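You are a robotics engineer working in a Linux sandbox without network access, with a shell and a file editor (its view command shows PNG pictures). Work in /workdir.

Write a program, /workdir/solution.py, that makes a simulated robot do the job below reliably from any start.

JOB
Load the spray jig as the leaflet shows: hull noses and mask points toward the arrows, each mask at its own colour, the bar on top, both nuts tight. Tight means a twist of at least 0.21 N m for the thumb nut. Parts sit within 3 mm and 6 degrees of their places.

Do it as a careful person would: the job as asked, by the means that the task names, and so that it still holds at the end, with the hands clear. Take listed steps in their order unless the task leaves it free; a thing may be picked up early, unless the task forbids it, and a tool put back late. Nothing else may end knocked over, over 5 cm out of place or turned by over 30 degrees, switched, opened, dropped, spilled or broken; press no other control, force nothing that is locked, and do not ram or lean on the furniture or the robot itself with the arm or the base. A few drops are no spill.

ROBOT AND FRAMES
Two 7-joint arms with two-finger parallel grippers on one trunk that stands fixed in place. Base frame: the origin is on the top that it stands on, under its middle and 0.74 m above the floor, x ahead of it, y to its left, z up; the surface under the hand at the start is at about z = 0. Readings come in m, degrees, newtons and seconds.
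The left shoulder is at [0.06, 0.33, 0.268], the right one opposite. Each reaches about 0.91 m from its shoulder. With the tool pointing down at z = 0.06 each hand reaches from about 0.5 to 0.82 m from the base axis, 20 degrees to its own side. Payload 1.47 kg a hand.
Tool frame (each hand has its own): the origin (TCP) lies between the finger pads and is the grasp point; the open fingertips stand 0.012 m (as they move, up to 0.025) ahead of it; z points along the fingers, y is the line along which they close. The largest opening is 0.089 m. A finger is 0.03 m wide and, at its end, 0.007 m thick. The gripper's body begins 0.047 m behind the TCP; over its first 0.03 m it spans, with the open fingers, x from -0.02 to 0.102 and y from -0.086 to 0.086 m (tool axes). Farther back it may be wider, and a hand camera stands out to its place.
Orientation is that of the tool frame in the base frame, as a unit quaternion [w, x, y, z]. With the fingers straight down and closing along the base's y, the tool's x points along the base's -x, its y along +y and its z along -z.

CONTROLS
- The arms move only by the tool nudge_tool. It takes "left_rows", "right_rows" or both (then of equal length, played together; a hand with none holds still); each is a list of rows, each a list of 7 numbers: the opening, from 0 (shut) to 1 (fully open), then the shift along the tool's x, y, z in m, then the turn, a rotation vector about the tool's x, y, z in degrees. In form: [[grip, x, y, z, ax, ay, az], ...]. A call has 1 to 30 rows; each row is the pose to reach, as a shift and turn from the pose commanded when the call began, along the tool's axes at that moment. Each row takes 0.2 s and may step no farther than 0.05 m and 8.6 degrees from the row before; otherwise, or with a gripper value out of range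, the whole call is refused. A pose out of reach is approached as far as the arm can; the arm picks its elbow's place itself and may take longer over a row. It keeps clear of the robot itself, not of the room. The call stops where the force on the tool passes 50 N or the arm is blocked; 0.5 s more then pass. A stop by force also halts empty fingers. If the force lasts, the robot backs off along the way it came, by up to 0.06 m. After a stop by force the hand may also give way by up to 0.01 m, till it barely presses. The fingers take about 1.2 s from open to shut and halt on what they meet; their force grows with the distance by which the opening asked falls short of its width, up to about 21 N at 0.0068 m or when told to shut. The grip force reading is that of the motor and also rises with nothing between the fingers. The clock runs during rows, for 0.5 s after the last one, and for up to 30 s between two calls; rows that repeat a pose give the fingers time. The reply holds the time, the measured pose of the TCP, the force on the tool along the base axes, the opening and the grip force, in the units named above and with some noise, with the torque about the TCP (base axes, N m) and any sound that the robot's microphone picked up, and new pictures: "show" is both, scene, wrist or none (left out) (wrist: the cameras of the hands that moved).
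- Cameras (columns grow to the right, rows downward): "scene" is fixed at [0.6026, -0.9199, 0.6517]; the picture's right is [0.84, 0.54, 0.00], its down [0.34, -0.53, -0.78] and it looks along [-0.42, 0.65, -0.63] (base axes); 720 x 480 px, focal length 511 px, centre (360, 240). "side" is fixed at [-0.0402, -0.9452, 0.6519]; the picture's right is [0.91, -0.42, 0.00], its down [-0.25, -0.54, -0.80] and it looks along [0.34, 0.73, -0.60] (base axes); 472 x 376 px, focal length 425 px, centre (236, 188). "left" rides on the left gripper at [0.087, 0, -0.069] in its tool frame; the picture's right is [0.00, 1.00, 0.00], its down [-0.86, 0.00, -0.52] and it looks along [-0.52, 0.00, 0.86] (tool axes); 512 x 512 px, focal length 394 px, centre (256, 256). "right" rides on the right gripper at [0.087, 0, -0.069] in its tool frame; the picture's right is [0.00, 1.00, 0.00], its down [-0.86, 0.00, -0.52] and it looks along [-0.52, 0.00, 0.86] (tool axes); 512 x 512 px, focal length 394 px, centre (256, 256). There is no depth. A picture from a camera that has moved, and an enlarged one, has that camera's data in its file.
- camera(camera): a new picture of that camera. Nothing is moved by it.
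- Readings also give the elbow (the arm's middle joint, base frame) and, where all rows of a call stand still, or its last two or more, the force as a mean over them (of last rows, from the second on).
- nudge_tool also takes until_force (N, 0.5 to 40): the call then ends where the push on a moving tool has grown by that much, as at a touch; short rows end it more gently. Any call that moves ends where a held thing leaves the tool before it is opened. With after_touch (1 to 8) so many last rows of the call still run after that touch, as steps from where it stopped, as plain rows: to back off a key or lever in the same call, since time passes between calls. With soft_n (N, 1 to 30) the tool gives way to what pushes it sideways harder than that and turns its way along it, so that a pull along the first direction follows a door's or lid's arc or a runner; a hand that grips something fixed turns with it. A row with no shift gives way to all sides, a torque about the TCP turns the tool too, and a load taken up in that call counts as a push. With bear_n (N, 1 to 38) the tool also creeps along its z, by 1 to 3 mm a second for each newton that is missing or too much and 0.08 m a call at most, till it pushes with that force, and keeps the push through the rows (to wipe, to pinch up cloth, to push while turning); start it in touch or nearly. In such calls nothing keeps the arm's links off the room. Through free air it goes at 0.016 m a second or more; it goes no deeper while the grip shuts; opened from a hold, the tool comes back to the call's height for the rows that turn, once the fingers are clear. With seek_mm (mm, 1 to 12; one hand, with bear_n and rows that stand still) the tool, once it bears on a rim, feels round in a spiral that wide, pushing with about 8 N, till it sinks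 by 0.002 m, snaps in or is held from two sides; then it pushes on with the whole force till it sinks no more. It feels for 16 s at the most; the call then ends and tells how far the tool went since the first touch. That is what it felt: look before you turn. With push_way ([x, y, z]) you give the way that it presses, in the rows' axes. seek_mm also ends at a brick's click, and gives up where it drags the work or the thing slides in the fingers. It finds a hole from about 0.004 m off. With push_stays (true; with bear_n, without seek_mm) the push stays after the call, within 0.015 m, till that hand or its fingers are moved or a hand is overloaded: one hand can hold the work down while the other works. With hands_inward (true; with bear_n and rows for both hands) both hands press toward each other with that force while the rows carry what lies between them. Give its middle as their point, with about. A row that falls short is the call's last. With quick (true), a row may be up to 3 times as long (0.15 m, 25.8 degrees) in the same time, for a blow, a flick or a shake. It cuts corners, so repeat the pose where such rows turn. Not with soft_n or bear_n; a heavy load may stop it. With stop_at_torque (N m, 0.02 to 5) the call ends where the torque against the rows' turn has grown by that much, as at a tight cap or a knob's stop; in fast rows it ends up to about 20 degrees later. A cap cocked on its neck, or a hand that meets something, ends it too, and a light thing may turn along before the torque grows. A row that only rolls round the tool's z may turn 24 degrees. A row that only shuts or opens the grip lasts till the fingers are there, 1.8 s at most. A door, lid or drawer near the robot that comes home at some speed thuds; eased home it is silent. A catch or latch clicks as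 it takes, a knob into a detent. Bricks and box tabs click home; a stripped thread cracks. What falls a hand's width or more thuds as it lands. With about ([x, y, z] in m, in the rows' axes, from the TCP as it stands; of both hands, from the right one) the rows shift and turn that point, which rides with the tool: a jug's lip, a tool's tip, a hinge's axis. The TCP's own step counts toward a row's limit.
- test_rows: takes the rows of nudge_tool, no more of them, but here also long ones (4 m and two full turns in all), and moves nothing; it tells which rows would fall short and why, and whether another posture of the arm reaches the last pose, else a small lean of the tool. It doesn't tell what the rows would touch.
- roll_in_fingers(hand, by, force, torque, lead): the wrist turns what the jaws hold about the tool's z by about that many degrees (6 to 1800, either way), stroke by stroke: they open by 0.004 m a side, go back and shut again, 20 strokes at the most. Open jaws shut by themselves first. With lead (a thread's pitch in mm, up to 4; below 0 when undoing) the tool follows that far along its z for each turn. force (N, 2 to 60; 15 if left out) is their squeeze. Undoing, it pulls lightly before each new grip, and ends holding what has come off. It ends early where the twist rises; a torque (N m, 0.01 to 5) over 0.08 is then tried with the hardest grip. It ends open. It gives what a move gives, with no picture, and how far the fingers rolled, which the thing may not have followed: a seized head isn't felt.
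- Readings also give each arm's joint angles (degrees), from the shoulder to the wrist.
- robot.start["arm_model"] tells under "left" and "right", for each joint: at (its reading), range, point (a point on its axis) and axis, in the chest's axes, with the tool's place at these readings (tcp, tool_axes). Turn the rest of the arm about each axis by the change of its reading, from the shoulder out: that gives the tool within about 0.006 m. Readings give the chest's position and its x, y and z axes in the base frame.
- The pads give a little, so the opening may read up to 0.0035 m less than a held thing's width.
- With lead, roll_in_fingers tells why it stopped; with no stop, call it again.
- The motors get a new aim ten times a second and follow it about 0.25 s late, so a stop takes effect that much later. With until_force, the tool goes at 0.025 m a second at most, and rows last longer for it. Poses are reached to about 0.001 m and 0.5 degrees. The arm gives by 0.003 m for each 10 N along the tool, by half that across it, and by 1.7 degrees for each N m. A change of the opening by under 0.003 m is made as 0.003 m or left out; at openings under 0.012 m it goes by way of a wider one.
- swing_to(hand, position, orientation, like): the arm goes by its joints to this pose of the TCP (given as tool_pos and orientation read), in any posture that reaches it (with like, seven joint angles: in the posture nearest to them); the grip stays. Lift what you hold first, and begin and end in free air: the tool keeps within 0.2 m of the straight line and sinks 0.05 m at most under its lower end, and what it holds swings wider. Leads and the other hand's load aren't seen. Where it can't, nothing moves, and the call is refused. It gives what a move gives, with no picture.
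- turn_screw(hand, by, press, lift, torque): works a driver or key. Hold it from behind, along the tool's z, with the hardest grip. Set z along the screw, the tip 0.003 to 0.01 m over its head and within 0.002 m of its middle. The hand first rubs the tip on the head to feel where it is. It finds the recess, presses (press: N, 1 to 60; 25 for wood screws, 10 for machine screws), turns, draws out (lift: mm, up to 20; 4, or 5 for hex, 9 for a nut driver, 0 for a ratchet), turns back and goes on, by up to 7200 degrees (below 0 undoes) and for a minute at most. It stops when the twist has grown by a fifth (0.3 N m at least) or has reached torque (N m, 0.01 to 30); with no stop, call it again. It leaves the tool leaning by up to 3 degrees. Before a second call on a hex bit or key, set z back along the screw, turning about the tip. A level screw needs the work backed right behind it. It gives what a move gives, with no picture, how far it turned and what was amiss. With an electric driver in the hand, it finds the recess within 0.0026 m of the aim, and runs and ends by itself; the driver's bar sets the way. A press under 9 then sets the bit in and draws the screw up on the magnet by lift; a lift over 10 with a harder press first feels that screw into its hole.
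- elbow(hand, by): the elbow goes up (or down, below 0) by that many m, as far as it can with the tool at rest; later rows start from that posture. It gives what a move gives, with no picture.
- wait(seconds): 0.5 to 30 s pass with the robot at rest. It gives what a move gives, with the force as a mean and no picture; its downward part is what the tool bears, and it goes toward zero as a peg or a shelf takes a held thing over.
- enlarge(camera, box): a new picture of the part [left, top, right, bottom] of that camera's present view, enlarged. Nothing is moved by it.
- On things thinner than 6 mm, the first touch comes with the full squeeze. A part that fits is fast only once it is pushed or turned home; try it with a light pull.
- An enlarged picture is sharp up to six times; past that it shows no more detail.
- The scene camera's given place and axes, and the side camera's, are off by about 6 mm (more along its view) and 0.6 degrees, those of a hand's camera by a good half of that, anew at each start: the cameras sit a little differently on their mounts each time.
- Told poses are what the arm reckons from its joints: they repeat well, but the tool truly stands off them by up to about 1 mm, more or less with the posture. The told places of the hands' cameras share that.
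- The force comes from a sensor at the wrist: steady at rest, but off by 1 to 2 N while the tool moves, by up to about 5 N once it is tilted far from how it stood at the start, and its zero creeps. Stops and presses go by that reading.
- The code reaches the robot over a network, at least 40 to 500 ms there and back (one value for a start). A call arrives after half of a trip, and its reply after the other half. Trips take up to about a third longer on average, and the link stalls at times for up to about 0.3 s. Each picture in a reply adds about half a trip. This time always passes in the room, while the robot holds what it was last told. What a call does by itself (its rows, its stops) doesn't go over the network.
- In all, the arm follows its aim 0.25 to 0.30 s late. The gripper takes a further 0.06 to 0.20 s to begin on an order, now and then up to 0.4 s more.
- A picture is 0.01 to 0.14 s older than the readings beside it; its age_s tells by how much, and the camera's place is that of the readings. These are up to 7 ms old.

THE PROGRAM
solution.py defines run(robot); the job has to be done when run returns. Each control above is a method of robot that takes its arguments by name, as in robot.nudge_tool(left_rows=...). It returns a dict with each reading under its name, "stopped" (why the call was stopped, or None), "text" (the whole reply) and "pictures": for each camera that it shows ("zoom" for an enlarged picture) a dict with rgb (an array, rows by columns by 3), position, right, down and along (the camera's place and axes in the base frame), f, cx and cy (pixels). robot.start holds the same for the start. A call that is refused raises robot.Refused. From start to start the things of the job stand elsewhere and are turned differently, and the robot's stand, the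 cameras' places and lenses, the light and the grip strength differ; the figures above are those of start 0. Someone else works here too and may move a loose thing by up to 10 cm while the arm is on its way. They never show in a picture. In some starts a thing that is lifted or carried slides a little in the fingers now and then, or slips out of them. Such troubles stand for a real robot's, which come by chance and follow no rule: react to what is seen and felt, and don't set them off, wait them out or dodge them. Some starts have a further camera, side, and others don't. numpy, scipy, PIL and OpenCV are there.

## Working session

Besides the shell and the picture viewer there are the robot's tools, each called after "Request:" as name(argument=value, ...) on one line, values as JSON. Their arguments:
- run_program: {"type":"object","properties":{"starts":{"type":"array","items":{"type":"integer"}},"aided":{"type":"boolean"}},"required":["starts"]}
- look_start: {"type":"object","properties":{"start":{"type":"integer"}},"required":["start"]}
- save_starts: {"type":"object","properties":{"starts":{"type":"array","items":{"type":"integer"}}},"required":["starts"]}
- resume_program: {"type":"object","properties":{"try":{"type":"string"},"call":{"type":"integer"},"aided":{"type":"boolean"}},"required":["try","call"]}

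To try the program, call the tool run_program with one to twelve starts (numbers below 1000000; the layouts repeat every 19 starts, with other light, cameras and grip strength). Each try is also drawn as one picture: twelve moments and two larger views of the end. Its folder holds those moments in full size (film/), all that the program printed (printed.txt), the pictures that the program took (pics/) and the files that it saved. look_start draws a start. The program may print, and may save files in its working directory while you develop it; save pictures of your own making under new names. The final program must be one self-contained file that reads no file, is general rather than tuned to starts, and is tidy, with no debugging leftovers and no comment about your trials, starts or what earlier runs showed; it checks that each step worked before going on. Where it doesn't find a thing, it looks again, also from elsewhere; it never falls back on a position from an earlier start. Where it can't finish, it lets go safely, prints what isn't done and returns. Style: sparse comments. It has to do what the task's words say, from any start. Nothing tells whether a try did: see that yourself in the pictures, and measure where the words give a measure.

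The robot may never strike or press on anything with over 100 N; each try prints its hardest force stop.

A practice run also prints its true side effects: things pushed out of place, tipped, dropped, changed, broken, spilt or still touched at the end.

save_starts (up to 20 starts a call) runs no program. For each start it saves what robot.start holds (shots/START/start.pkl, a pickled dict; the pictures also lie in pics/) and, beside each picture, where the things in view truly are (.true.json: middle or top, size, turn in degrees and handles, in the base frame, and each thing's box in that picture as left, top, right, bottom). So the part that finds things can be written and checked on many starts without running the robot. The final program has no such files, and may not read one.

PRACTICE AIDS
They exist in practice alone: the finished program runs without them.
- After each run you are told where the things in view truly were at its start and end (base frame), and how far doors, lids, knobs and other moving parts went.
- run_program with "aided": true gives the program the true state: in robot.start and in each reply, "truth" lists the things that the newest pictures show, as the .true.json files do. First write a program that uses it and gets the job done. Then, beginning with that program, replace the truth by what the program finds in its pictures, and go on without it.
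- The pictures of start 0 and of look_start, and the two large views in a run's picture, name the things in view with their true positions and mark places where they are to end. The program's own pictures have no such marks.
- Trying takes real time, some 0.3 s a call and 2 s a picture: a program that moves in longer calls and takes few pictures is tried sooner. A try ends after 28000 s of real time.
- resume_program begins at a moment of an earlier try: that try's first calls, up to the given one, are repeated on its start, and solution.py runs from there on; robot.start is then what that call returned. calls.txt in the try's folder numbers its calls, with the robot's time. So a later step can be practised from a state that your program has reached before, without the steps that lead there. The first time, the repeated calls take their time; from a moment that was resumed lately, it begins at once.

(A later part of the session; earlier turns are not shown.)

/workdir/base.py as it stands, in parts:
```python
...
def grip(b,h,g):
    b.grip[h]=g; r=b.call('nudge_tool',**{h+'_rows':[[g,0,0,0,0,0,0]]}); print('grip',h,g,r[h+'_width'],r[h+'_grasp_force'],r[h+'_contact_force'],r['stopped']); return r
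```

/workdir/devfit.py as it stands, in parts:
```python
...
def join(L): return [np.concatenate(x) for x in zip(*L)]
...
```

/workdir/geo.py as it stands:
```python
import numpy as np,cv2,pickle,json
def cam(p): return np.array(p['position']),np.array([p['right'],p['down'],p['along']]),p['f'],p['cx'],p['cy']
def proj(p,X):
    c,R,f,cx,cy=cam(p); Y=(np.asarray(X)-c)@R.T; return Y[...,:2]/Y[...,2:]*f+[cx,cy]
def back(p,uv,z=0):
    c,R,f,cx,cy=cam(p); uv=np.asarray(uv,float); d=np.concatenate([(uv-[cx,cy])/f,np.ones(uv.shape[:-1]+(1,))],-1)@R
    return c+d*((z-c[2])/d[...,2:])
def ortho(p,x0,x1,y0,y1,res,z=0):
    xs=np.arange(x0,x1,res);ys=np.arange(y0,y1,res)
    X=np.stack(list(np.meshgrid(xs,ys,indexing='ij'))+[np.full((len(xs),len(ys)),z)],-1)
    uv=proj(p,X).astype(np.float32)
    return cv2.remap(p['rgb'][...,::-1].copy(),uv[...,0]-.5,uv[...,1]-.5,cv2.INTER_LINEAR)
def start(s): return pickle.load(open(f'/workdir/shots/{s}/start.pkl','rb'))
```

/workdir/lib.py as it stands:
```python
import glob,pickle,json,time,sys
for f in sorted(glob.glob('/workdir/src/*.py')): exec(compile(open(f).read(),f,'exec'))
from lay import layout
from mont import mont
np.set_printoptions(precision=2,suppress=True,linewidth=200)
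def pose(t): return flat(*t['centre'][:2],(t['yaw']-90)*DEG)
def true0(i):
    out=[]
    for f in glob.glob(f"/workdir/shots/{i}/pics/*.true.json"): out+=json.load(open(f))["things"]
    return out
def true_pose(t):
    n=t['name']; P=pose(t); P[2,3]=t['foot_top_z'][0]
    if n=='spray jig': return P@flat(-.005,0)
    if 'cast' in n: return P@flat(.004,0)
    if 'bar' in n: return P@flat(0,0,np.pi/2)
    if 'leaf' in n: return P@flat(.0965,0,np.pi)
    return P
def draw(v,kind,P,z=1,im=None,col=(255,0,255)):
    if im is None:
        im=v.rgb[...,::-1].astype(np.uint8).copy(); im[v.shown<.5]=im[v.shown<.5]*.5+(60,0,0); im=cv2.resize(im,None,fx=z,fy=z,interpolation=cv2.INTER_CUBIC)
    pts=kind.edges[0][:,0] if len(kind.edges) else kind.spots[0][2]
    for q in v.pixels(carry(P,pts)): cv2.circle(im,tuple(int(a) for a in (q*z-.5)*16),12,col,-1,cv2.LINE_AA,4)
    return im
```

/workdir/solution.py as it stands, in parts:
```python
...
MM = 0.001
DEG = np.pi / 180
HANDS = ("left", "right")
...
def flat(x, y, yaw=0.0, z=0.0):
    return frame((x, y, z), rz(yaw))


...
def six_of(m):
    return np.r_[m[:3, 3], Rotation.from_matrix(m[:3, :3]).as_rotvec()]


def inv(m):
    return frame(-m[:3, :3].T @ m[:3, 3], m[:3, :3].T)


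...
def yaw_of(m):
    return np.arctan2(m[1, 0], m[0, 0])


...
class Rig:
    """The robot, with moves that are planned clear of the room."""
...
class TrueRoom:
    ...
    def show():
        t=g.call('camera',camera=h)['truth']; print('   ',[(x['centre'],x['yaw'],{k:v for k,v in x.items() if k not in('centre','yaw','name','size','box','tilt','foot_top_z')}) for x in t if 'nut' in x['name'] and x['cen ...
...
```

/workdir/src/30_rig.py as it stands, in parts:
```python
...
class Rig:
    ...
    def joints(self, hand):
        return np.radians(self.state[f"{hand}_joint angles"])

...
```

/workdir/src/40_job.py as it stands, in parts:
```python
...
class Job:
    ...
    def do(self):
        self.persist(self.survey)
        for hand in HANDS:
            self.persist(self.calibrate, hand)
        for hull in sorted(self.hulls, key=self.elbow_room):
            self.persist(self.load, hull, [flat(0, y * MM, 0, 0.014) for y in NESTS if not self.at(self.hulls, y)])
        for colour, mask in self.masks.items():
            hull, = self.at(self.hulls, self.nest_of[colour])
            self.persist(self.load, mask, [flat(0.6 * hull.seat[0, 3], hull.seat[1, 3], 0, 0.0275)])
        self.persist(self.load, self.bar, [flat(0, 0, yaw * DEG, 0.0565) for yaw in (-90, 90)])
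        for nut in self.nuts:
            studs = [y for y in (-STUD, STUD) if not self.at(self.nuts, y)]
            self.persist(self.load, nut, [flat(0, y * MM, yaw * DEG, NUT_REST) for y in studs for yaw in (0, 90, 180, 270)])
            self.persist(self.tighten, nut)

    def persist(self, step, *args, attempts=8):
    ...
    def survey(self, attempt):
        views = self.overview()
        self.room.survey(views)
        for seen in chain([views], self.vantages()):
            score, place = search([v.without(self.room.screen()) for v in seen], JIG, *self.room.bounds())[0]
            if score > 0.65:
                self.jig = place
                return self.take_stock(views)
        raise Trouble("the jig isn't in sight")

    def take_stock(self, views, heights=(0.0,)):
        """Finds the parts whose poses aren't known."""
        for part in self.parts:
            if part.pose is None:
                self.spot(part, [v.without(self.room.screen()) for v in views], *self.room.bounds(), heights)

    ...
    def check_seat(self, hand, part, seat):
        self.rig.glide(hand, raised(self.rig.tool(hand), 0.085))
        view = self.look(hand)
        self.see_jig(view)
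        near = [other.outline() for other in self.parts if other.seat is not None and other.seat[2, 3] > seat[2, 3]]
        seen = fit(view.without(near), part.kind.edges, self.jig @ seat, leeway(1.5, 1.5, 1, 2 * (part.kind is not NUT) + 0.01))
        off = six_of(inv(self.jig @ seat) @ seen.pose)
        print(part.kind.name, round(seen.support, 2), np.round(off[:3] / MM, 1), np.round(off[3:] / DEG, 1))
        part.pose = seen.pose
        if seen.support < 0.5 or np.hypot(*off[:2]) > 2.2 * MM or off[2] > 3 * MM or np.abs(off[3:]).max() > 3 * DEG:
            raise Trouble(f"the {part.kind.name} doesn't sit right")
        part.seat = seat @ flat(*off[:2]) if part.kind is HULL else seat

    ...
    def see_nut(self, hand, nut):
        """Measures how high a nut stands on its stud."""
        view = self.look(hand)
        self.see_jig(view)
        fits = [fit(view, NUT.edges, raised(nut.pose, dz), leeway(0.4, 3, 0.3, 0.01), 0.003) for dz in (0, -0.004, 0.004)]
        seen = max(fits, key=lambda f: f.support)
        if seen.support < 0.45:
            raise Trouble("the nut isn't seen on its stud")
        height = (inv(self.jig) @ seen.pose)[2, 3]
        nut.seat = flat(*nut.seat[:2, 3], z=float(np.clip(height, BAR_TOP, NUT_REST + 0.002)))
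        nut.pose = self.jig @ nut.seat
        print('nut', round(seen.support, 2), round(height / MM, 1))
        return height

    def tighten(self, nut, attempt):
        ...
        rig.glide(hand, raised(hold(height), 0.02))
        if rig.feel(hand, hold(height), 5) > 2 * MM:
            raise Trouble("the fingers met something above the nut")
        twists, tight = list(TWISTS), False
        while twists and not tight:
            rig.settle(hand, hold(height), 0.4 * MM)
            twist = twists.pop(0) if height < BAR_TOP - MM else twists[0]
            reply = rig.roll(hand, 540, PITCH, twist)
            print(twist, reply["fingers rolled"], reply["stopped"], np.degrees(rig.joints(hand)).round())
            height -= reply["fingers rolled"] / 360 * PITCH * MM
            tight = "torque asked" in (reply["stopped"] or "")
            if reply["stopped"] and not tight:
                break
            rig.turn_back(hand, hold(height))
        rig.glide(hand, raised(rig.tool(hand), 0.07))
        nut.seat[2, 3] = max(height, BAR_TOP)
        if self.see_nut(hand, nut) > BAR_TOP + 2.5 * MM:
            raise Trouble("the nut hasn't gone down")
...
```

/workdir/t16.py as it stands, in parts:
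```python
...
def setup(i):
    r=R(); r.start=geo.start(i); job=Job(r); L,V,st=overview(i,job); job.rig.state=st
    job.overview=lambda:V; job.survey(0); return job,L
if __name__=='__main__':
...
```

```bash
cd /workdir && ls runs/015_start1 runs/015_start1/pics | head -60 && head -20 runs/015_start1/calls.txt && cat > dbg.py <<'EOF'


# ---------------------------------------------------------------- DEBUG
import pickle, time, functools
np.set_printoptions(precision=1, suppress=True, linewidth=200)
DBG = dict(n=0, truth=None, k=0, job=None)
def _note(r):
    return ' | '.join(l for l in r['text'].split('\n') if not any(l.startswith(p) for p in('t:','left_','right_','chest','head','left joints','right joints')))
_call = Rig.call
def call(self, name, **a):
    DBG['n'] += 1
    try:
        r = _call(self, name, **a)
    except Trouble as t:
        print('   #%d REFUSED %s' % (DBG['n'], t)); raise
    if r.get('truth'): DBG['truth'] = r['truth']
    n = _note(r)
    if r.get('stopped') or 'sound' in n or 'thud' in n or name == 'roll_in_fingers': print('   #%d t=%.0f %s: %s' % (DBG['n'], self.state['t'], name, n[:260]))
    return r
Rig.call = call
def truth_of(part):
    best = None
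    for t in DBG['truth'] or []:
        key = {'hull': 'casting', 'bar': 'clamp bar', 'nut': 'thumb nut', 'jig': 'spray jig'}.get(part[0], part[0].replace(' ', ' spray '))
        if t['name'].endswith(key) and 'centre' in t:
            P = flat(*t['centre'][:2], (t['yaw'] - 90) * DEG, t['foot_top_z'][0])
            P = P @ {'jig': flat(-.005, 0), 'hull': flat(.004, 0), 'bar': flat(0, 0, np.pi / 2)}.get(part[0], np.eye(4))
            d = np.linalg.norm((P - part[1])[:3, 3])
            if best is None or d < best[0]: best = (d, P)
    if best is None: return ''
    e = six_of(inv(best[1]) @ part[1])
    return 'err %s %s' % (e[:3] / MM, e[3:] / DEG)
_look = Job.look
def look(self, hand):
    v = _look(self, hand); DBG['k'] += 1
    st = {k: x for k, x in self.rig.state.items() if k != 'pictures'}
    pickle.dump(dict(pic=self.rig.state['pictures'][hand], state=st, hand=hand, error=v.eye.error, cast=v.eye.cast, jig=self.jig, n=DBG['n'],
                     parts=[(p.kind.name, p.pose, p.grip, p.seat) for p in self.parts]), open('v%03d.pkl' % DBG['k'], 'wb'))
    return v
Job.look = look
_fit = fit
def fit(view, edges, guess, *a, **k):
    f = _fit(view, edges, guess, *a, **k)
    name = [K.name for K in (LEAFLET, JIG, HULL, BAR, NUT, *MASKS.values()) if K.edges is edges][0]
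    d = six_of(inv(guess) @ f.pose)
    print('      v%03d fit %s %.2f moved %s %s %s' % (DBG['k'], name, f.support, d[:3] / MM, d[3:] / DEG, truth_of((name, f.pose))))
    return f
def traced(cls, name, show=lambda r: ''):
    fn = getattr(cls, name)
    @functools.wraps(fn)
    def w(self, *a, **k):
        rig = self.rig if cls is Job else self
        what = ' '.join(x.kind.name if isinstance(x, Part) else x if isinstance(x, str) else '' for x in a).strip()
        t0 = time.process_time()
        if cls is Job: print('#%d t=%.0f %s %s %s' % (DBG['n'], rig.state['t'], name, what, k or ''))
        r = fn(self, *a, **k)
        if show(r): print('   #%d %s -> %s (%.1fs)' % (DBG['n'], name, show(r), time.process_time() - t0))
        return r
    setattr(cls, name, w)
for n in ('survey', 'calibrate', 'load', 'take', 'convey', 'insert', 'tighten', 'find', 'relay', 'put_down'): traced(Job, n)
traced(Job, 'plan', lambda p: p and '%s %.1f grip %s yaw %.0f goal %d' % (p.hand, p.cost, p.grip[:3, 3] / MM, yaw_of(p.grip) / DEG, p.goal))
traced(Rig, 'feel', lambda r: '%.1f mm' % (r / MM))
EOF
cat > build.sh <<'EOF'
#!/bin/bash
cd /workdir
if [ "$1" = "final" ]; then cat src/*.py > solution.py; else cat src/*.py dbg.py $1 > solution.py; fi
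python3 -m py_compile solution.py && wc -l solution.py
EOF
chmod +x build.sh && ./build.sh
```

```text
runs/015_start1:
b_after.pkl
b_after.png
b_hover.pkl
b_hover.png
b_lift.pkl
b_lift.png
b_low.pkl
b_low.png
b_near.pkl
b_near.png
b_pre.pkl
b_pre.png
b_watch2.pkl
b_watch2.png
calls.txt
film
film.png
h0_after.pkl
h0_after.png
h0_hover.pkl
h0_hover.png
h0_lift.pkl
h0_lift.png
h0_low.pkl
h0_low.png
h0_near.pkl
h0_near.png
h0_pre.pkl
h0_pre.png
h1_after.pkl
h1_after.png
h1_hover.pkl
h1_hover.png
h1_lift.pkl
h1_lift.png
h1_low.pkl
h1_low.png
h1_near.pkl
h1_near.png
h1_pre.pkl
h1_pre.png
h2_after.pkl
h2_after.png
h2_hover.pkl
h2_hover.png
h2_lift.pkl
h2_lift.png
h2_low.pkl
h2_low.png
h2_near.pkl
h2_near.png
h2_pre.pkl
h2_pre.png
m0_after.pkl
m0_after.png
m0_hover.pkl
m0_hover.png
m0_lift.pkl
m0_lift.png
1 2.4 s swing_to
2 4.8 s swing_to
3 7.0 s swing_to
4 9.3 s swing_to
5 10.6 s nudge_tool
6 12.7 s swing_to
7 13.8 s nudge_tool
8 13.9 s camera
9 15.5 s nudge_tool
10 15.6 s camera
11 18.0 s nudge_tool
12 20.0 s nudge_tool
13 21.7 s nudge_tool
14 21.9 s camera
15 24.1 s swing_to
16 26.3 s swing_to
17 27.3 s nudge_tool
18 28.4 s nudge_tool
19 29.5 s nudge_tool
20 29.7 s camera
1601 solution.py
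```

Request:
run_program(starts=[1,12], aided=true)

```text
start 1: the program ran to its end; ended at 1055 s after 409 calls; force stops 0; side effects: none; picture: runs/017_start1/film.png
truly, at the start (base frame, m): spray jig middle [0.312, 0.08, 0.041], turned -90.0 degrees; plain sand casting middle [0.514, 0.414, 0.011], turned 90.0 degrees; green spray mask middle [0.242, -0.318, 0.015], turned -30.0 degrees; plain sand casting middle [0.241, 0.362, 0.011], turned -49.0 degrees; brown spray mask middle [0.257, -0.179, 0.015], turned 2.0 degrees; plain sand casting middle [0.423, 0.557, 0.011], turned 86.0 degrees; white spray mask middle [0.352, -0.253, 0.015], turned 12.0 degrees; clamp bar middle [0.446, 0.08, 0.006], turned -92.0 degrees; thumb nut middle [0.379, 0.348, 0.008], turned -71.0 degrees; thumb nut middle [0.373, -0.143, 0.008], turned 57.0 degrees; spray jig leaflet middle [0.615, 0.08, 0.133], turned -90.0 degrees; green paint jar middle [0.656, -0.24, 0.036], turned -102.0 degrees; brown paint jar middle [0.668, -0.315, 0.036], turned -88.0 degrees; white paint jar middle [0.656, -0.39, 0.036], turned -74.0 degrees
truly, at the end (base frame, m): spray jig middle [0.312, 0.08, 0.041], turned -90.0 degrees; plain sand casting middle [0.321, -0.01, 0.025], turned -90.0 degrees; green spray mask middle [0.316, 0.17, 0.042], turned -90.0 degrees; plain sand casting middle [0.32, 0.17, 0.025], turned -90.0 degrees; brown spray mask middle [0.317, 0.079, 0.042], turned -90.0 degrees; plain sand casting middle [0.321, 0.08, 0.025], turned -90.0 degrees; white spray mask middle [0.317, -0.01, 0.042], turned -90.0 degrees; clamp bar middle [0.316, 0.08, 0.063], turned -90.0 degrees; thumb nut middle [0.316, 0.228, 0.076], turned -88.0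 degrees; thumb nut middle [0.317, -0.068, 0.076], turned 41.0 degrees
 32.9]
      v078 fit jig 0.44 moved [-0.7  0.2  0.1] [-0.  -0.   0.4] err [ 0.7 -0.   0.2] [-0.  -0.   0.2]
      v078 fit jig 0.47 moved [-0.7  0.9  0.2] [ 0.  -0.   0.5] err [0.7 0.7 0.3] [ 0.  -0.   0.3]
      v079 fit nut 0.64 moved [-0.1  0.1 -0.1] [-0.1 -0.  -0. ] err [ 0.3 -0.2 -0.6] [-0.1  0.3 32.9]
      v079 fit nut 0.64 moved [-0.5  0.9 -0.9] [ 0.2 -0.1 -0. ] err [-0.5  0.3 -1.4] [ 0.3  0.3 32.9]
   #379 t=796 nudge_tool: stopped in row 9 (right hand): the force on the tool changed by as much as was asked; the commanded pose now lies on the row's line, as far along as the tool got
   #379 feel -> 3.0 mm (0.0s)
      v080 fit jig 0.80 moved [ 0.3 -0.1  0. ] [ 0. -0. -0.] err [1.  0.6 0.4] [ 0.  -0.   0.3]
      v080 fit nut 0.71 moved [ 0.2  0.1 -0.1] [-0.1  0.  -0. ] err [ 0.2 -0.5  0.2] [-0.1  0.  33.3]
nut 0.71 [ 0.2  0.1 -0.1] [-0.1  0.  -0. ]
#382 t=799 tighten nut {'attempt': 0}
      v081 fit jig 0.89 moved [-0.4 -0.1  0.2] [ 0. -0.  0.] err [0.6 0.5 0.5] [ 0.  -0.   0.3]
      v081 fit nut 0.68 moved [ 0.  -0.  -0.5] [0. 0. 0.] err [ 0.4 -0.3  0. ] [ 0.   0.  33.3]
      v081 fit nut 0.68 moved [-0.  -0.1  3.3] [0. 0. 0.] err [ 0.4 -0.4 -0.1] [ 0.   0.  33.3]
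      v081 fit nut 0.25 moved [ 0.1 -0.2  0.4] [0. 0. 0.] err [ 0.6 -0.4  4.9] [ 0.   0.  33.3]
nut 0.68 75.5
   #386 feel -> 0.1 mm (0.0s)
   #391 t=852 roll_in_fingers: fingers rolled: 540.0 | strokes: 5
0.3 540.0 None [ 24.  -8.  22. 149.   4.  38.  -2.]
   #395 t=896 roll_in_fingers: fingers rolled: 540.0 | strokes: 5
0.3 540.0 None [ 24.  -7.  22. 148.   4.  38.  -3.]
   #398 t=940 roll_in_fingers: fingers rolled: 540.0 | strokes: 5
0.3 540.0 None [ 25.  -7.  21. 149.   4.  38.  -3.]
   #401 t=984 roll_in_fingers: fingers rolled: 540.0 | strokes: 5
0.3 540.0 None [ 24.  -7.  22. 149.   4.  38.  -2.]
   #405 t=1048 roll_in_fingers: fingers rolled: 521.0 | strokes: 8 | stopped: the twist at the wrist rose to the torque asked for
0.3 521.0 the twist at the wrist rose to the torque asked for [  4.  -8.  43. 148.   9.  38.  17.]
      v082 fit jig 0.67 moved [ 0.1 -0.3  0. ] [ 0. -0. -0.] err [0.6 0.2 0.6] [ 0.  -0.   0.3]
      v082 fit nut 0.73 moved [-0.   0.  -0.5] [-0.  0.  0.] err [ 0.2 -0.1 -0.5] [   0.     0.  -130.7]
      v082 fit nut 0.73 moved [0.1 0.1 3.3] [-0.  0.  0.] err [ 0.2 -0.1 -0.7] [   0.     0.  -130.7]
      v082 fit nut 0.73 moved [-0.1 -0.1 -4.3] [0. 0. 0.] err [ 0.2  0.  -0.3] [   0.     0.  -130.7]
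nut 0.73 68.0
The jig is loaded and both nuts are tight.

start 12: the program ran to its end; ended at 904 s after 367 calls; force stops 0; side effects: none; picture: runs/017_start12/film.png
truly, at the start (base frame, m): spray jig middle [0.312, 0.18, 0.041], turned -90.0 degrees; plain sand casting middle [0.219, 0.428, 0.011], turned -11.0 degrees; green spray mask middle [0.459, -0.307, 0.015], turned 130.0 degrees; plain sand casting middle [0.483, 0.531, 0.011], turned -51.0 degrees; brown spray mask middle [0.255, -0.051, 0.015], turned 87.0 degrees; plain sand casting middle [0.336, 0.555, 0.011], turned -90.0 degrees; white spray mask middle [0.365, -0.169, 0.015], turned 91.0 degrees; clamp bar middle [0.441, 0.18, 0.006], turned -90.0 degrees; thumb nut middle [0.336, 0.441, 0.008], turned -161.0 degrees; thumb nut middle [0.575, -0.058, 0.008], turned -115.0 degrees; spray jig leaflet middle [0.591, 0.211, 0.133], turned -83.0 degrees; green paint jar middle [0.656, -0.14, 0.036], turned -102.0 degrees; brown paint jar middle [0.668, -0.215, 0.036], turned -88.0 degrees
truly, at the end (base frame, m): spray jig middle [0.312, 0.18, 0.041], turned -90.0 degrees; plain sand casting middle [0.321, 0.27, 0.025], turned -90.0 degrees; green spray mask middle [0.316, 0.271, 0.042], turned -90.0 degrees; plain sand casting middle [0.321, 0.18, 0.025], turned -90.0 degrees; brown spray mask middle [0.316, 0.18, 0.042], turned -90.0 degrees; plain sand casting middle [0.321, 0.09, 0.025], turned -90.0 degrees; white spray mask middle [0.317, 0.09, 0.042], turned -90.0 degrees; clamp bar middle [0.317, 0.18, 0.063], turned -90.0 degrees; thumb nut middle [0.317, 0.032, 0.076], turned 94.0 degrees; thumb nut middle [0.316, 0.328, 0.076], turned -128.0 degrees
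 -0. ] err [-0.3 -0.4 -0.5] [   0.7    0.3 -154.3]
      v075 fit nut 0.64 moved [ 0.4 -1.4 -1.1] [-0.8  1.1  0. ] err [-1.1  0.5 -1.4] [   1.7    1.8 -154.3]
   #330 t=686 nudge_tool: stopped in row 9 (left hand): the force on the tool changed by as much as was asked; the commanded pose now lies on the row's line, as far along as the tool got
   #330 feel -> 3.1 mm (0.0s)
      v076 fit jig 0.86 moved [ 0.5 -0.1 -0.2] [-0.  0.  0.] err [ 0.4 -0.4  0.3] [-0.   0.   0.1]
      v076 fit nut 0.75 moved [-0.   0.  -0.3] [-0.  -0.1 -0. ] err [-0.2 -0.5 -0. ] [  -0.1    0.  -154.9]
nut 0.75 [-0.   0.  -0.3] [-0.  -0.1 -0. ]
#333 t=690 tighten nut {'attempt': 0}
      v077 fit jig 0.55 moved [-0.3  0.1  0.1] [-0.  -0.   0.1] err [ 0.1 -0.2  0.4] [-0.  -0.   0.1]
      v077 fit jig 0.52 moved [-0.   0.1  0. ] [-0.  -0.   0.1] err [ 0.4 -0.2  0.3] [-0.  -0.   0.2]
      v077 fit nut 0.59 moved [-0.  -0.1 -0.3] [ 0. -0. -0.] err [-0.5 -0.3  0.1] [  -0.    -0.  -154.9]
      v077 fit nut 0.59 moved [-0.1 -0.1  3.5] [ 0. -0. -0.] err [-0.4 -0.3 -0.1] [  -0.    -0.  -154.9]
      v077 fit nut 0.21 moved [-0.1  0.1  1.4] [-0.  0. -0.] err [-0.3 -0.5  5.8] [  -0.     0.  -154.9]
nut 0.59 75.7
   #338 feel -> -0.0 mm (0.0s)
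   #342 t=735 roll_in_fingers: fingers rolled: 540.0 | strokes: 4
0.3 540.0 None [  35.  -39.  -40.  167.  -32.   49. -156.]
   #347 t=776 roll_in_fingers: fingers rolled: 540.0 | strokes: 4
0.3 540.0 None [  33.  -37.  -38.  167.  -30.   48. -157.]
   #355 t=820 roll_in_fingers: fingers rolled: 540.0 | strokes: 4
0.3 540.0 None [  32.  -37.  -37.  168.  -30.   47. -158.]
   #359 t=859 roll_in_fingers: fingers rolled: 540.0 | strokes: 4
0.3 540.0 None [  32.  -36.  -37.  168.  -30.   46. -158.]
   #363 t=894 roll_in_fingers: fingers rolled: 136.0 | strokes: 4 | stopped: the twist at the wrist rose to the torque asked for
0.3 136.0 the twist at the wrist rose to the torque asked for [  20.  -33.  -24.  169.  -18.   43. -103.]
      v078 fit jig 0.49 moved [-0.3 -0.1  0.2] [-0.  -0.  -0.1] err [-0.2 -0.3  0.6] [-0. -0.  0.]
      v078 fit jig 0.48 moved [-0.4 -0.1  0.3] [-0.  -0.  -0.1] err [-0.3 -0.4  0.7] [-0. -0.  0.]
      v078 fit nut 0.68 moved [0.1 0.2 0. ] [-0.  0. -0.] err [-0.7 -0.8  0.1] [-0.  0. 38.]
      v078 fit nut 0.68 moved [0.2 0.2 3.8] [-0.  0. -0.] err [-0.6 -0.7 -0.1] [-0.  0. 38.]
      v078 fit nut 0.68 moved [-0.   0.1 -3.8] [-0.  0. -0.] err [-0.7 -0.8  0.3] [-0.  0. 38.]
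nut 0.68 68.5
The jig is loaded and both nuts are tight.
```

View /workdir/runs/017_start12/film.png

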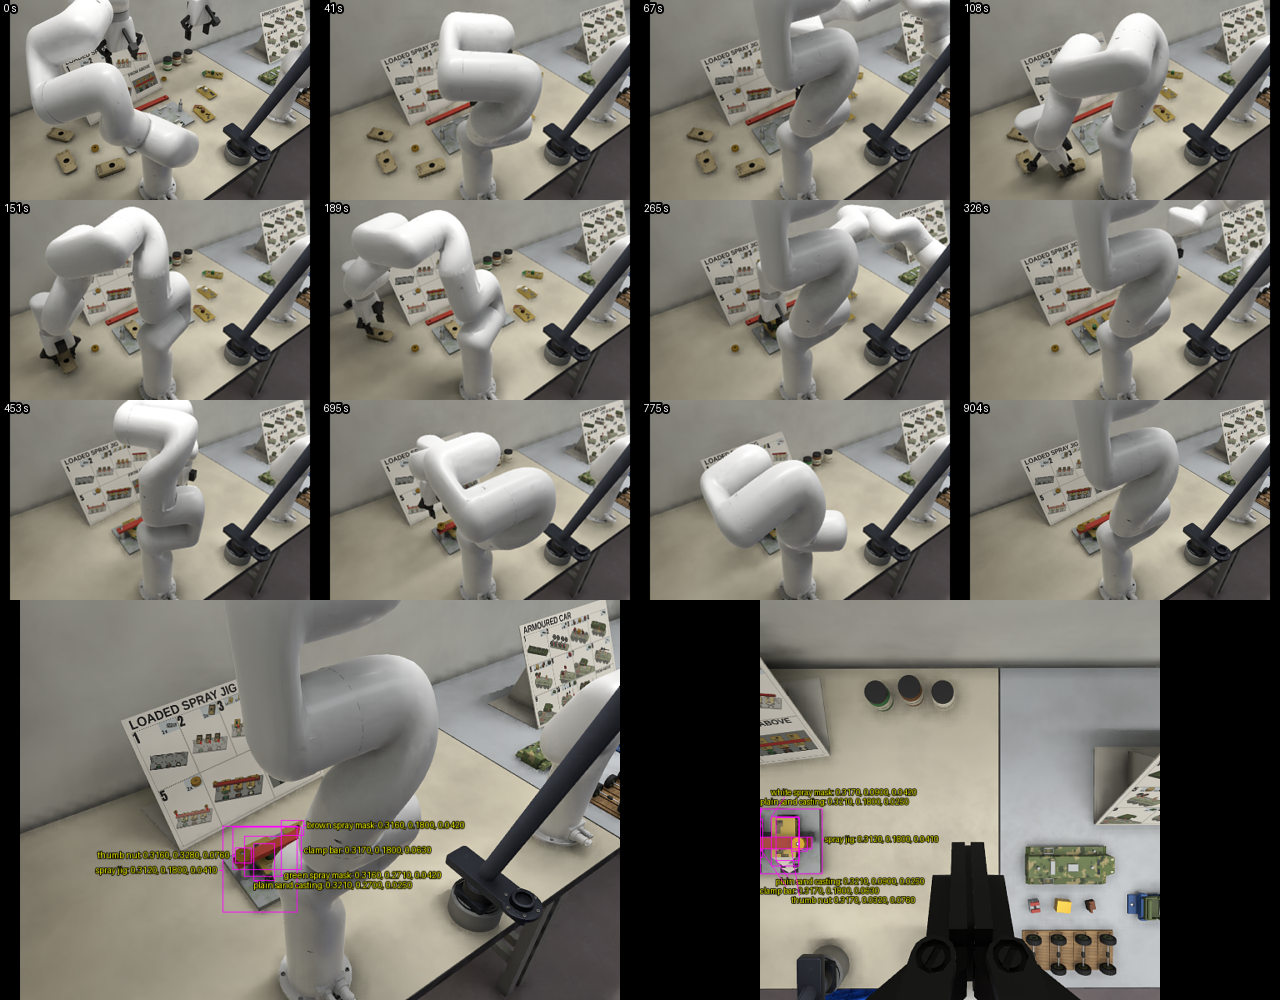

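```bash
cd /workdir && grep -v "fit jig" runs/017_start12/printed.txt | cut -c1-170 | sed 's/the force on the tool changed by.*//' | head -190
```

```text
#0 t=0 survey  {'attempt': 0}
      v004 fit leaflet 0.55 moved [0.7 3.4 0. ] [-0.  -0.   0.4] 
#10 t=18 calibrate left {'attempt': 0}
#25 t=55 calibrate right {'attempt': 0}
#40 t=83 load hull {'attempt': 0}
#40 t=83 plan hull 
   #40 plan -> left 7.8 grip [-14.    0.   34.8] yaw 180 goal 0 (2.3s)
#40 t=83 take hull 
      v015 fit hull 0.91 moved [ 1.9 -1.5 -0. ] [-0.   0.   5.1] err [-0.5 -0.3 -0. ] [-0.   0.  -0.5]
      v016 fit hull 0.94 moved [ 0.2 -0.1  0.1] [-0.  -0.1  0.3] err [-0.2 -0.4  0.1] [-0.  -0.1 -0.2]
   #50 feel -> 0.0 mm (0.0s)
      v017 fit hull 0.79 moved [ 0.7 -0.2  0.1] [-0.2 -0.3 -0.4] err [-0.3 -0.2  0.7] [-0.2 -0.2 -0.1]
#54 t=111 convey left hull 
#55 t=113 insert left hull 
      v018 fit hull 1.00 moved [ 0.5  0.3 -0.4] [0.1 0.5 0.3] err [0.2 0.2 0.3] [0.2 0.3 0.2]
      v019 fit hull 0.98 moved [ 0.5  0.  -0.2] [0.1 0.  0.1] err [ 0.5  0.3 -0.6] [ 0.3  0.1 -0.2]
   #65 t=128 nudge_tool: stopped in row 11 (left hand): 
   #65 feel -> 3.5 mm (0.0s)
      v020 fit hull 0.84 moved [-0.9  0.3 -0.1] [ 0.1 -0.3  0.2] err [ 0.5  0.2 -0. ] [ 0.1 -0.3  0.1]
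hull 0.84 [-0.9  0.3 -0.1] [ 0.1 -0.3  0.2]
#68 t=132 load hull {'attempt': 0}
#68 t=132 plan hull 
   #68 plan -> left 3.4 grip [-14.    0.   31.8] yaw 180 goal 1 (0.3s)
#68 t=132 take hull 
      v021 fit hull 0.90 moved [ 1.9  1.5 -0. ] [ 0.   0.  -4.8] err [-0.3  0.6 -0. ] [ 0.   0.  -0.1]
      v022 fit hull 0.86 moved [ 0.1 -0.1 -0.1] [0.  0.  0.3] err [-0.1  0.6 -0.1] [0.  0.  0.2]
   #78 feel -> 0.2 mm (0.0s)
      v023 fit hull 0.90 moved [-0.5  0.3 -0.2] [ 0.  -0.3  0.5] err [-0.3  0.1  0.8] [ 0.3 -0.3  0.4]
#82 t=154 convey left hull 
#83 t=157 insert left hull 
      v024 fit hull 0.96 moved [ 0.4 -0.1 -0.3] [-0.  -0.2 -0.2] err [-0.3  0.   0.6] [-0.  -0.3 -0.3]
      v025 fit hull 0.96 moved [ 0.3 -0.1 -0.2] [-0.1 -0.  -0.3] err [-0.2 -0.2 -0.3] [ 0.  -0.1 -0.6]
   #93 t=170 nudge_tool: stopped in row 10 (left hand): 
   #93 feel -> 3.9 mm (0.0s)
      v026 fit hull 0.83 moved [0.1 0.3 0.1] [-0.  -0.2  0.4] err [0.3 0.4 0.2] [-0.  -0.2  0.4]
hull 0.83 [0.1 0.3 0.1] [-0.  -0.2  0.4]
#96 t=174 load hull {'attempt': 0}
#96 t=174 plan hull 
   #96 plan -> left 3.2 grip [-14.    0.   31.8] yaw 180 goal 0 (0.3s)
#96 t=174 take hull 
      v027 fit hull 0.86 moved [1.1 0.9 0. ] [-0.  -0.   7.1] err [ 0.2 -0.4  0. ] [-0.  -0.  -0.7]
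      v028 fit hull 0.93 moved [-0.3  0.2  0. ] [-0.  -0.1  0.4] err [-0.1 -0.2  0. ] [-0.  -0.1 -0.3]
   #108 feel -> 0.1 mm (0.0s)
      v029 fit hull 0.98 moved [-0.4  0.2 -0.1] [ 0.1 -0.2 -0. ] err [ 0.2 -0.2  0.1] [ 0.1 -0.3  0.2]
#112 t=198 convey left hull 
#114 t=203 insert left hull 
      v030 fit hull 0.94 moved [ 0.1  0.  -0.2] [ 0.  -0.  -0.2] err [0.3 0.1 0.1] [-0.1 -0.4 -0.3]
      v031 fit hull 0.96 moved [ 0.1  0.  -0.1] [ 0.  -0.  -0.1] err [ 0.6  0.2 -0.4] [ 0.1 -0.2  0. ]
   #124 t=216 nudge_tool: stopped in row 11 (left hand): 
   #124 feel -> 3.9 mm (0.0s)
      v032 fit hull 0.94 moved [-0.4  0.4 -0.2] [-0.1 -0.4  0.2] err [-0.   0.5 -0.4] [-0.1 -0.4  0.2]
hull 0.94 [-0.4  0.4 -0.2] [-0.1 -0.4  0.2]
#127 t=220 load green mask {'attempt': 0}
#127 t=220 plan green mask 
   #127 plan -> right 4.7 grip [ 0.   0.  39.3] yaw 0 goal 0 (0.5s)
#127 t=220 take green mask 
      v033 fit green mask 0.90 moved [-0.7  0.8 -0.1] [0.  0.  7.7] err [ 0.8  1.  -0.1] [ 0.   0.  -0.2]
      v034 fit green mask 0.82 moved [ 0.  -0.3 -0.1] [ 0.   0.  -0.2] err [ 0.8  0.7 -0.1] [ 0.   0.  -0.3]
   #137 feel -> -0.4 mm (0.0s)
      v035 fit green mask 0.59 moved [-0.3 -0.1 -0.1] [0.  0.3 0.1] err [ 0.2  0.8 -0.8] [ 0.1  0.1 -0.1]
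      v035 fit green mask 0.59 moved [-0.3 -0.1 -0.1] [-0.2  0.3  0.1] err [ 0.1  0.8 -0.8] [-0.1  0.1 -0.1]
#141 t=244 convey right green mask 
#143 t=249 insert right green mask 
      v036 fit green mask 0.73 moved [-0.  0. -0.] [ 0.   0.  -0.2] err [ 0.8 -0.7 -0.7] [ 0.  -0.1 -0.4]
      v037 fit green mask 0.67 moved [ 0. -0.  0.] [0.  0.  0.1] err [ 0.5 -0.5 -0.4] [ 0.  -0.  -0.3]
      v037 fit green mask 0.78 moved [-0.6 -0.1  0.5] [-0.3  1.7  0.3] err [-0.1 -0.6  0. ] [-0.2  1.6 -0.1]
   #153 t=263 nudge_tool: stopped in row 10 (right hand): 
   #153 feel -> 4.2 mm (0.0s)
      v038 fit green mask 0.93 moved [ 0.7 -0.8 -0.5] [-0.1 -0.1  0. ] err [ 1.7 -0.2 -0.8] [-0.1 -0.1  0.3]
green mask 0.93 [ 0.7 -0.8 -0.5] [-0.1 -0.1  0. ]
#156 t=267 load brown mask {'attempt': 0}
#156 t=267 plan brown mask 
   #156 plan -> right 4.3 grip [ 0.   0.  39.3] yaw 180 goal 0 (0.6s)
#156 t=267 take brown mask 
      v039 fit brown mask 0.93 moved [-2.  -0.5 -0.1] [ 0.  -0.1 -2.4] err [-1.1  0.4 -0.1] [ 0.  -0.1  0.6]
      v040 fit brown mask 0.88 moved [ 0.1 -0.1 -0.2] [ 0.  -0.1 -0. ] err [-1.   0.4 -0.2] [ 0.  -0.1  0.6]
   #163 feel -> -0.1 mm (0.0s)
      v041 fit brown mask 0.76 moved [ 0.2  0.2 -0. ] [ 0.  -0.1 -0. ] err [-1.1 -0.1 -0.1] [-0.2 -0.2 -0.3]
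#167 t=285 convey right brown mask 
#169 t=291 insert right brown mask 
      v042 fit brown mask 0.77 moved [ 0. -0. -0.] [ 0.  -0.1  0. ] err [ 1.2 -0.4  0.1] [ 0.1 -0.2  0.4]
      v043 fit brown mask 0.73 moved [ 0. -0.  0.] [ 0.  0. -0.] err [ 1.4 -0.3  0.2] [-0.1 -0.1 -0.1]
   #179 t=304 nudge_tool: stopped in row 11 (right hand): 
   #179 feel -> 3.6 mm (0.0s)
      v044 fit brown mask 0.90 moved [ 0.4 -0.5 -0.2] [ 0.  -0.3 -0. ] err [ 1.7 -0.5 -0.5] [ 0.  -0.3  0.2]
brown mask 0.9 [ 0.4 -0.5 -0.2] [ 0.  -0.3 -0. ]
#182 t=308 load white mask {'attempt': 0}
#182 t=308 plan white mask 
   #182 plan -> right 3.4 grip [ 0.   0.  39.3] yaw 0 goal 0 (0.5s)
#182 t=308 take white mask 
      v045 fit white mask 0.94 moved [ 0.7  1.2 -0.1] [-0.   0.  -0.9] err [-0.4  0.3 -0.1] [-0.   0.   0.6]
      v046 fit white mask 0.85 moved [-0.2 -0.2 -0.2] [ 0.  0. -0.] err [-0.5  0.1 -0.2] [0.  0.  0.6]
   #189 feel -> 0.0 mm (0.0s)
      v047 fit white mask 0.76 moved [ 0.  -0.1 -0.4] [0.  0.1 0. ] err [-0.8  0.4 -0.2] [-0.   0.2  0.5]
#193 t=326 convey right white mask 
#195 t=332 insert right white mask 
      v048 fit white mask 0.81 moved [-0. -0. -0.] [ 0.1 -0.  -0.1] err [ 0.9 -0.7  0. ] [ 0.1 -0.1 -0.1]
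      v049 fit white mask 0.76 moved [0. 0. 0.] [ 0.1 -0.1 -0. ] err [ 0.5 -0.3  0. ] [ 0.2 -0.1  0.5]
   #205 t=345 nudge_tool: stopped in row 10 (right hand): 
   #205 feel -> 3.3 mm (0.0s)
      v050 fit white mask 0.98 moved [ 0.2  0.2 -0.4] [ 0.  -0.2  0.3] err [ 1.5 -0.2 -0.8] [ 0.  -0.2  0.5]
white mask 0.98 [ 0.2  0.2 -0.4] [ 0.  -0.2  0.3]
#208 t=349 load bar {'attempt': 0}
#208 t=349 plan bar 
   #208 plan -> left 3.3 grip [ 0.   0.  26.5] yaw 180 goal 0 (0.3s)
#208 t=349 take bar 
      v051 fit bar 0.94 moved [-2.   1.2 -0.6] [ 0.   0.2 -0.9] err [-0.  -0.1 -0.6] [ -0.3   0.  180. ]
      v052 fit bar 0.99 moved [ 0.2 -0.  -0.4] [0. 0. 0.] err [-0.2 -0.1 -0.4] [ -0.   0. 180.]
   #218 feel -> 0.0 mm (0.0s)
      v053 fit bar 0.81 moved [-0.   0.2 -0.8] [ 0.  -0.2  0.1] err [ 0.7 -0.4  0.7] [  -0.    -0.4 -179.9]
#222 t=373 convey left bar 
#223 t=375 insert left bar 
      v054 fit bar 0.85 moved [-0.  -0.2 -0.4] [ 0.   0.3 -0.2] err [-0.1 -0.3  0.4] [ -0.8  -0.3 180. ]
      v055 fit bar 0.86 moved [ 0.   0.1 -0.4] [0.  0.5 0.1] err [ 0.1 -0.5 -0.8] [   0.4    0.  -180. ]
   #233 t=390 nudge_tool: stopped in row 17 (left hand): 
   #233 feel -> 2.8 mm (0.0s)
      v056 fit bar 0.92 moved [ 0.4 -0.5 -1. ] [-0.1  0.  -0.1] err [-0.5  0.5 -1.4] [ -0.   -0.1 179.8]
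bar 0.92 [ 0.4 -0.5 -1. ] [-0.1  0.  -0.1]
#236 t=394 load nut {'attempt': 0}
#236 t=394 plan nut 
   #236 plan -> left 3.8 grip [ 0.   0.  27.1] yaw -60 goal 2 (1.7s)
#236 t=394 take nut 
      v057 fit nut 0.61 moved [-0.3  0.8 -0. ] [-0. -0. -0.] err [-0.4 -0.6 -0. ] [  -0.    0. -109.]
      v058 fit nut 0.00 moved [0. 0. 0.] [0. 0. 0.] err [-48.5  81.8   0. ] [  -0.   -0. -106.]
load: the nut isn't where it was
#242 t=404 load nut {'attempt': 1}
#242 t=404 find nut 
#251 t=420 plan nut 
   #251 plan -> left 3.7 grip [ 0.   0.  27.1] yaw 120 goal 5 (1.7s)
#251 t=420 take nut 
      v063 fit nut 0.57 moved [ 0.5 -0.2 -0. ] [-0. -0. -0.] err [ 0.2 -0.1 -0. ] [  -0.   -0. -106.]
      v064 fit nut 0.61 moved [ 0.1 -0.  -0.1] [0. 0. 0.] err [ 0.2 -0.2 -0.1] [   0.   -0. -106.]
   #260 feel -> -0.1 mm (0.0s)
      v065 fit nut 0.67 moved [ 0.   0.2 -0.3] [ 0.2  0.1 -0. ] err [0.3 0.1 0.3] [   0.1    0.2 -105.3]
      v065 fit nut 0.65 moved [ 0.6 -0.8 -1.3] [ 0.9  0.3 -0. ] err [-0.8 -0.2 -0.7] [   0.8   -0.3 -105.3]
#264 t=442 convey left nut 
#265 t=445 insert left nut 
      v066 fit nut 0.67 moved [ 0.  -0.1 -0.1] [ 0.1  0.1 -0. ] err [ 0.1 -0.1  0.4] [   0.3    0.3 -106. ]
      v066 fit nut 0.67 moved [ 0.7 -1.3 -1.3] [0.4 0.2 0. ] err [-1.3 -0.4 -0.8] [   0.6    0.1 -106. ]
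      v067 fit nut 0.67 moved [ 0.1 -0.1 -0.1] [ 0.1  0.  -0. ] err [ 0.3 -0.2 -0. ] [  -0.1    0.  -105.5]
      v067 fit nut 0.66 moved [ 0.8 -1.4 -1.3] [0.2 0.2 0. ] err [-1.1 -0.5 -1.2] [   0.1    0.1 -105.5]
   #275 t=459 nudge_tool: stopped in row 9 (left hand): 
   #275 feel -> 3.4 mm (0.0s)
      v068 fit nut 0.55 moved [-0.1 -0.2 -0.1] [-0.1 -0.1  0. ] err [ 0.3 -0.1  0.4] [  -0.1    0.1 -106. ]
nut 0.55 [-0.1 -0.2 -0.1] [-0.1 -0.1  0. ]
#278 t=463 tighten nut {'attempt': 0}
      v069 fit nut 0.55 moved [-0.  -0.  -0.3] [ 0. -0. -0.] err [ 0.6 -0.3  0.3] [  -0.    -0.  -106.1]
      v069 fit nut 0.55 moved [-0.  -0.1  3.5] [ 0. -0. -0.] err [ 0.5 -0.3  0.1] [   0.    -0.  -106.1]
      v069 fit nut 0.25 moved [-0.  -0.1  1.2] [ 0. -0. -0.] err [ 0.6 -0.3  5.8] [  -0.    -0.  -106.1]
nut 0.55 75.7
   #282 feel -> -0.2 mm (0.0s)
   #284 t=503 roll_in_fingers: fingers rolled: 540.0 | strokes: 4
0.3 540.0 None [  30.   -2.   20.  143.    1.   40. -131.]
   #288 t=543 roll_in_fingers: fingers rolled: 540.0 | strokes: 4
0.3 540.0 None [  29.   -2.   20.  143.    2.   39. -132.]
   #292 t=582 roll_in_fingers: fingers rolled: 540.0 | strokes: 4
0.3 540.0 None [  29.   -2.   21.  143.    1.   39. -132.]
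   #300 t=626 roll_in_fingers: fingers rolled: 540.0 | strokes: 4
0.3 540.0 None [  29.   -2.   21.  144.    1.   38. -132.]
   #304 t=647 roll_in_fingers: fingers rolled: 10.0 | strokes: 2 | stopped: the twist at the wrist rose to the torque asked for
0.3 10.0 the twist at the wrist rose to the torque asked for [ 24.  -2.  25. 143.   1.  39.  38.]
      v070 fit nut 0.68 moved [ 0.1 -0.1 -0.2] [0. 0. 0.] err [ 0.7 -0.2  0.2] [ -0.    0.  176.9]
      v070 fit nut 0.68 moved [ 0.2 -0.1  3.6] [0. 0. 0.] err [ 0.7 -0.2  0. ] [ -0.1   0.  176.9]
      v070 fit nut 0.68 moved [-0.  -0.1 -4. ] [ 0.  0. -0.] err [ 0.8 -0.2  0.4] [ -0.    0.  176.9]
nut 0.68 68.5
#307 t=651 load nut {'attempt': 0}
#307 t=651 plan nut 
   #307 plan -> left 6.6 grip [ 0.   0.  27.1] yaw 120 goal 2 (1.2s)
#307 t=651 take nut 
      v071 fit nut 0.61 moved [-0.5 -0.2 -0.1] [ 0.  0. -0.] err [-0.1  0.2 -0.1] [   0.   -0. -155.]
      v072 fit nut 0.62 moved [ 0.1  0.2 -0.1] [ 0.  0. -0.] err [-0.1 -0.  -0.1] [   0.   -0. -155.]
   #314 feel -> -0.2 mm (0.0s)
      v073 fit nut 0.65 moved [ 0.4 -0.4 -0. ] [ 0.1  0.1 -0. ] err [-0.2  0.1 -0.4] [   0.3   -0.  -154.8]
      v073 fit nut 0.65 moved [ 1.  -1.5 -1. ] [ 0.1 -0.   0. ] err [-1.2  0.8 -1.4] [   0.1    0.1 -154.8]
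#318 t=669 convey left nut 
#320 t=674 insert left nut 
      v074 fit nut 0.59 moved [ 0.  -0.2 -0.2] [0.2 0.2 0. ] err [-0.5  0.5  0.2] [   0.4    0.4 -154.3]
      v074 fit nut 0.58 moved [ 0.5 -1.1 -1.1] [ 0.3  0.8 -0. ] err [-1.3  1.2 -0.7] [   1.3    0.5 -154.3]
      v075 fit nut 0.61 moved [ 0.1 -0.2 -0.1] [ 0.1  0.2 -0. ] err [-0.3 -0.4 -0.5] [   0.7    0.3 -154.3]
      v075 fit nut 0.64 moved [ 0.4 -1.4 -1.1] [-0.8  1.1  0. ] err [-1.1  0.5 -1.4] [   1.7    1.8 -154.3]
   #330 t=686 nudge_tool: stopped in row 9 (left hand): 
   #330 feel -> 3.1 mm (0.0s)
      v076 fit nut 0.75 moved [-0.   0.  -0.3] [-0.  -0.1 -0. ] err [-0.2 -0.5 -0. ] [  -0.1    0.  -154.9]
nut 0.75 [-0.   0.  -0.3] [-0.  -0.1 -0. ]
#333 t=690 tighten nut {'attempt': 0}
      v077 fit nut 0.59 moved [-0.  -0.1 -0.3] [ 0. -0. -0.] err [-0.5 -0.3  0.1] [  -0.    -0.  -154.9]
      v077 fit nut 0.59 moved [-0.1 -0.1  3.5] [ 0. -0. -0.] err [-0.4 -0.3 -0.1] [  -0.    -0.  -154.9]
      v077 fit nut 0.21 moved [-0.1  0.1  1.4] [-0.  0. -0.] err [-0.3 -0.5  5.8] [  -0.     0.  -154.9]
nut 0.59 75.7
   #338 feel -> -0.0 mm (0.0s)
```

```bash
cd /workdir && python3 - <<'EOF'
s=open('dbg.py').read()
s=s.replace("print(","log(")
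s=s.replace("DBG = dict(","""import builtins
def log(*a):
    with open('log.txt', 'a') as f: builtins.print(*a, file=f)
def print(*a):
    log('>>>', *a); builtins.print(*a)
DBG = dict(""")
s=s.replace("    n = _note(r)\n","    n = _note(r).replace('the force on the tool changed by as much as was asked; the commanded pose now lies on the row\\'s line, as far along as the tool got', 'touch')\n")
s=s.replace("if r.get('stopped') or 'sound' in n or 'thud' in n or name == 'roll_in_fingers':","if n.strip(' |') and not n.startswith('pictures'):")
open('dbg.py','w').write(s)
s=open('src/40_job.py').read()
s=s.replace("        print(part.kind.name, round(seen.support, 2), np.round(off[:3] / MM, 1), np.round(off[3:] / DEG, 1))\n","")
s=s.replace("        print('nut', round(seen.support, 2), round(height / MM, 1))\n","")
s=s.replace("""            print(twist, reply["fingers rolled"], reply["stopped"], np.degrees(rig.joints(hand)).round())\n""","")
s=s.replace("""        self.persist(self.survey)
        for hand in HANDS:
            self.persist(self.calibrate, hand)
""","""        views = self.persist(self.survey)
        for hand in HANDS:
            self.persist(self.calibrate, hand)
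        self.room.survey(views)
        self.take_stock(views)
""")
s=s.replace("""                self.jig = place
                return self.take_stock(views)
""","""                self.jig = place
                return views
""")
open('src/40_job.py','w').write(s)
s=open('dbg.py').read()
s=s.replace("traced(Rig, 'feel'","traced(Rig, 'roll', lambda r: 'left %s right %s' % (np.round(r['left_joint angles']), np.round(r['right_joint angles'])))\ntraced(Rig, 'feel'")
open('dbg.py','w').write(s)
s=open('t16.py').read()
s=s.replace("job.survey(0); return","job.take_stock(job.survey(0)); return")
open('t16.py','w').write(s)
EOF
./build.sh; grep -n "roll_in\|^0.3" runs/017_start1/printed.txt | cut -c1-150
```

```text
1606 solution.py
195:   #287 t=470 roll_in_fingers: fingers rolled: 540.0 | strokes: 4
196:0.3 540.0 None [  49.  -30.  -31.  165.  -22.   44. -142.]
197:   #291 t=510 roll_in_fingers: fingers rolled: 540.0 | strokes: 4
198:0.3 540.0 None [  48.  -29.  -29.  165.  -21.   43. -143.]
199:   #295 t=550 roll_in_fingers: fingers rolled: 540.0 | strokes: 4
200:0.3 540.0 None [  47.  -29.  -29.  165.  -20.   43. -144.]
201:   #303 t=594 roll_in_fingers: fingers rolled: 540.0 | strokes: 4
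202:0.3 540.0 None [  48.  -29.  -30.  165.  -21.   42. -143.]
203:   #311 t=680 roll_in_fingers: fingers rolled: 516.0 | strokes: 9
204:0.3 516.0 None [ 12. -26.  11. 166.   7.  40.  37.]
205:   #314 t=696 roll_in_fingers: fingers rolled: 11.0 | strokes: 2 | stopped: the twist at the wrist rose to the torque asked for
206:0.3 11.0 the twist at the wrist rose to the torque asked for [ 18. -26.   4. 166.   2.  40.   4.]
282:   #391 t=852 roll_in_fingers: fingers rolled: 540.0 | strokes: 5
283:0.3 540.0 None [ 24.  -8.  22. 149.   4.  38.  -2.]
284:   #395 t=896 roll_in_fingers: fingers rolled: 540.0 | strokes: 5
285:0.3 540.0 None [ 24.  -7.  22. 148.   4.  38.  -3.]
286:   #398 t=940 roll_in_fingers: fingers rolled: 540.0 | strokes: 5
287:0.3 540.0 None [ 25.  -7.  21. 149.   4.  38.  -3.]
288:   #401 t=984 roll_in_fingers: fingers rolled: 540.0 | strokes: 5
289:0.3 540.0 None [ 24.  -7.  22. 149.   4.  38.  -2.]
290:   #405 t=1048 roll_in_fingers: fingers rolled: 521.0 | strokes: 8 | stopped: the twist at the wrist rose to the torque asked for
291:0.3 521.0 the twist at the wrist rose to the torque asked for [  4.  -8.  43. 148.   9.  38.  17.]
```

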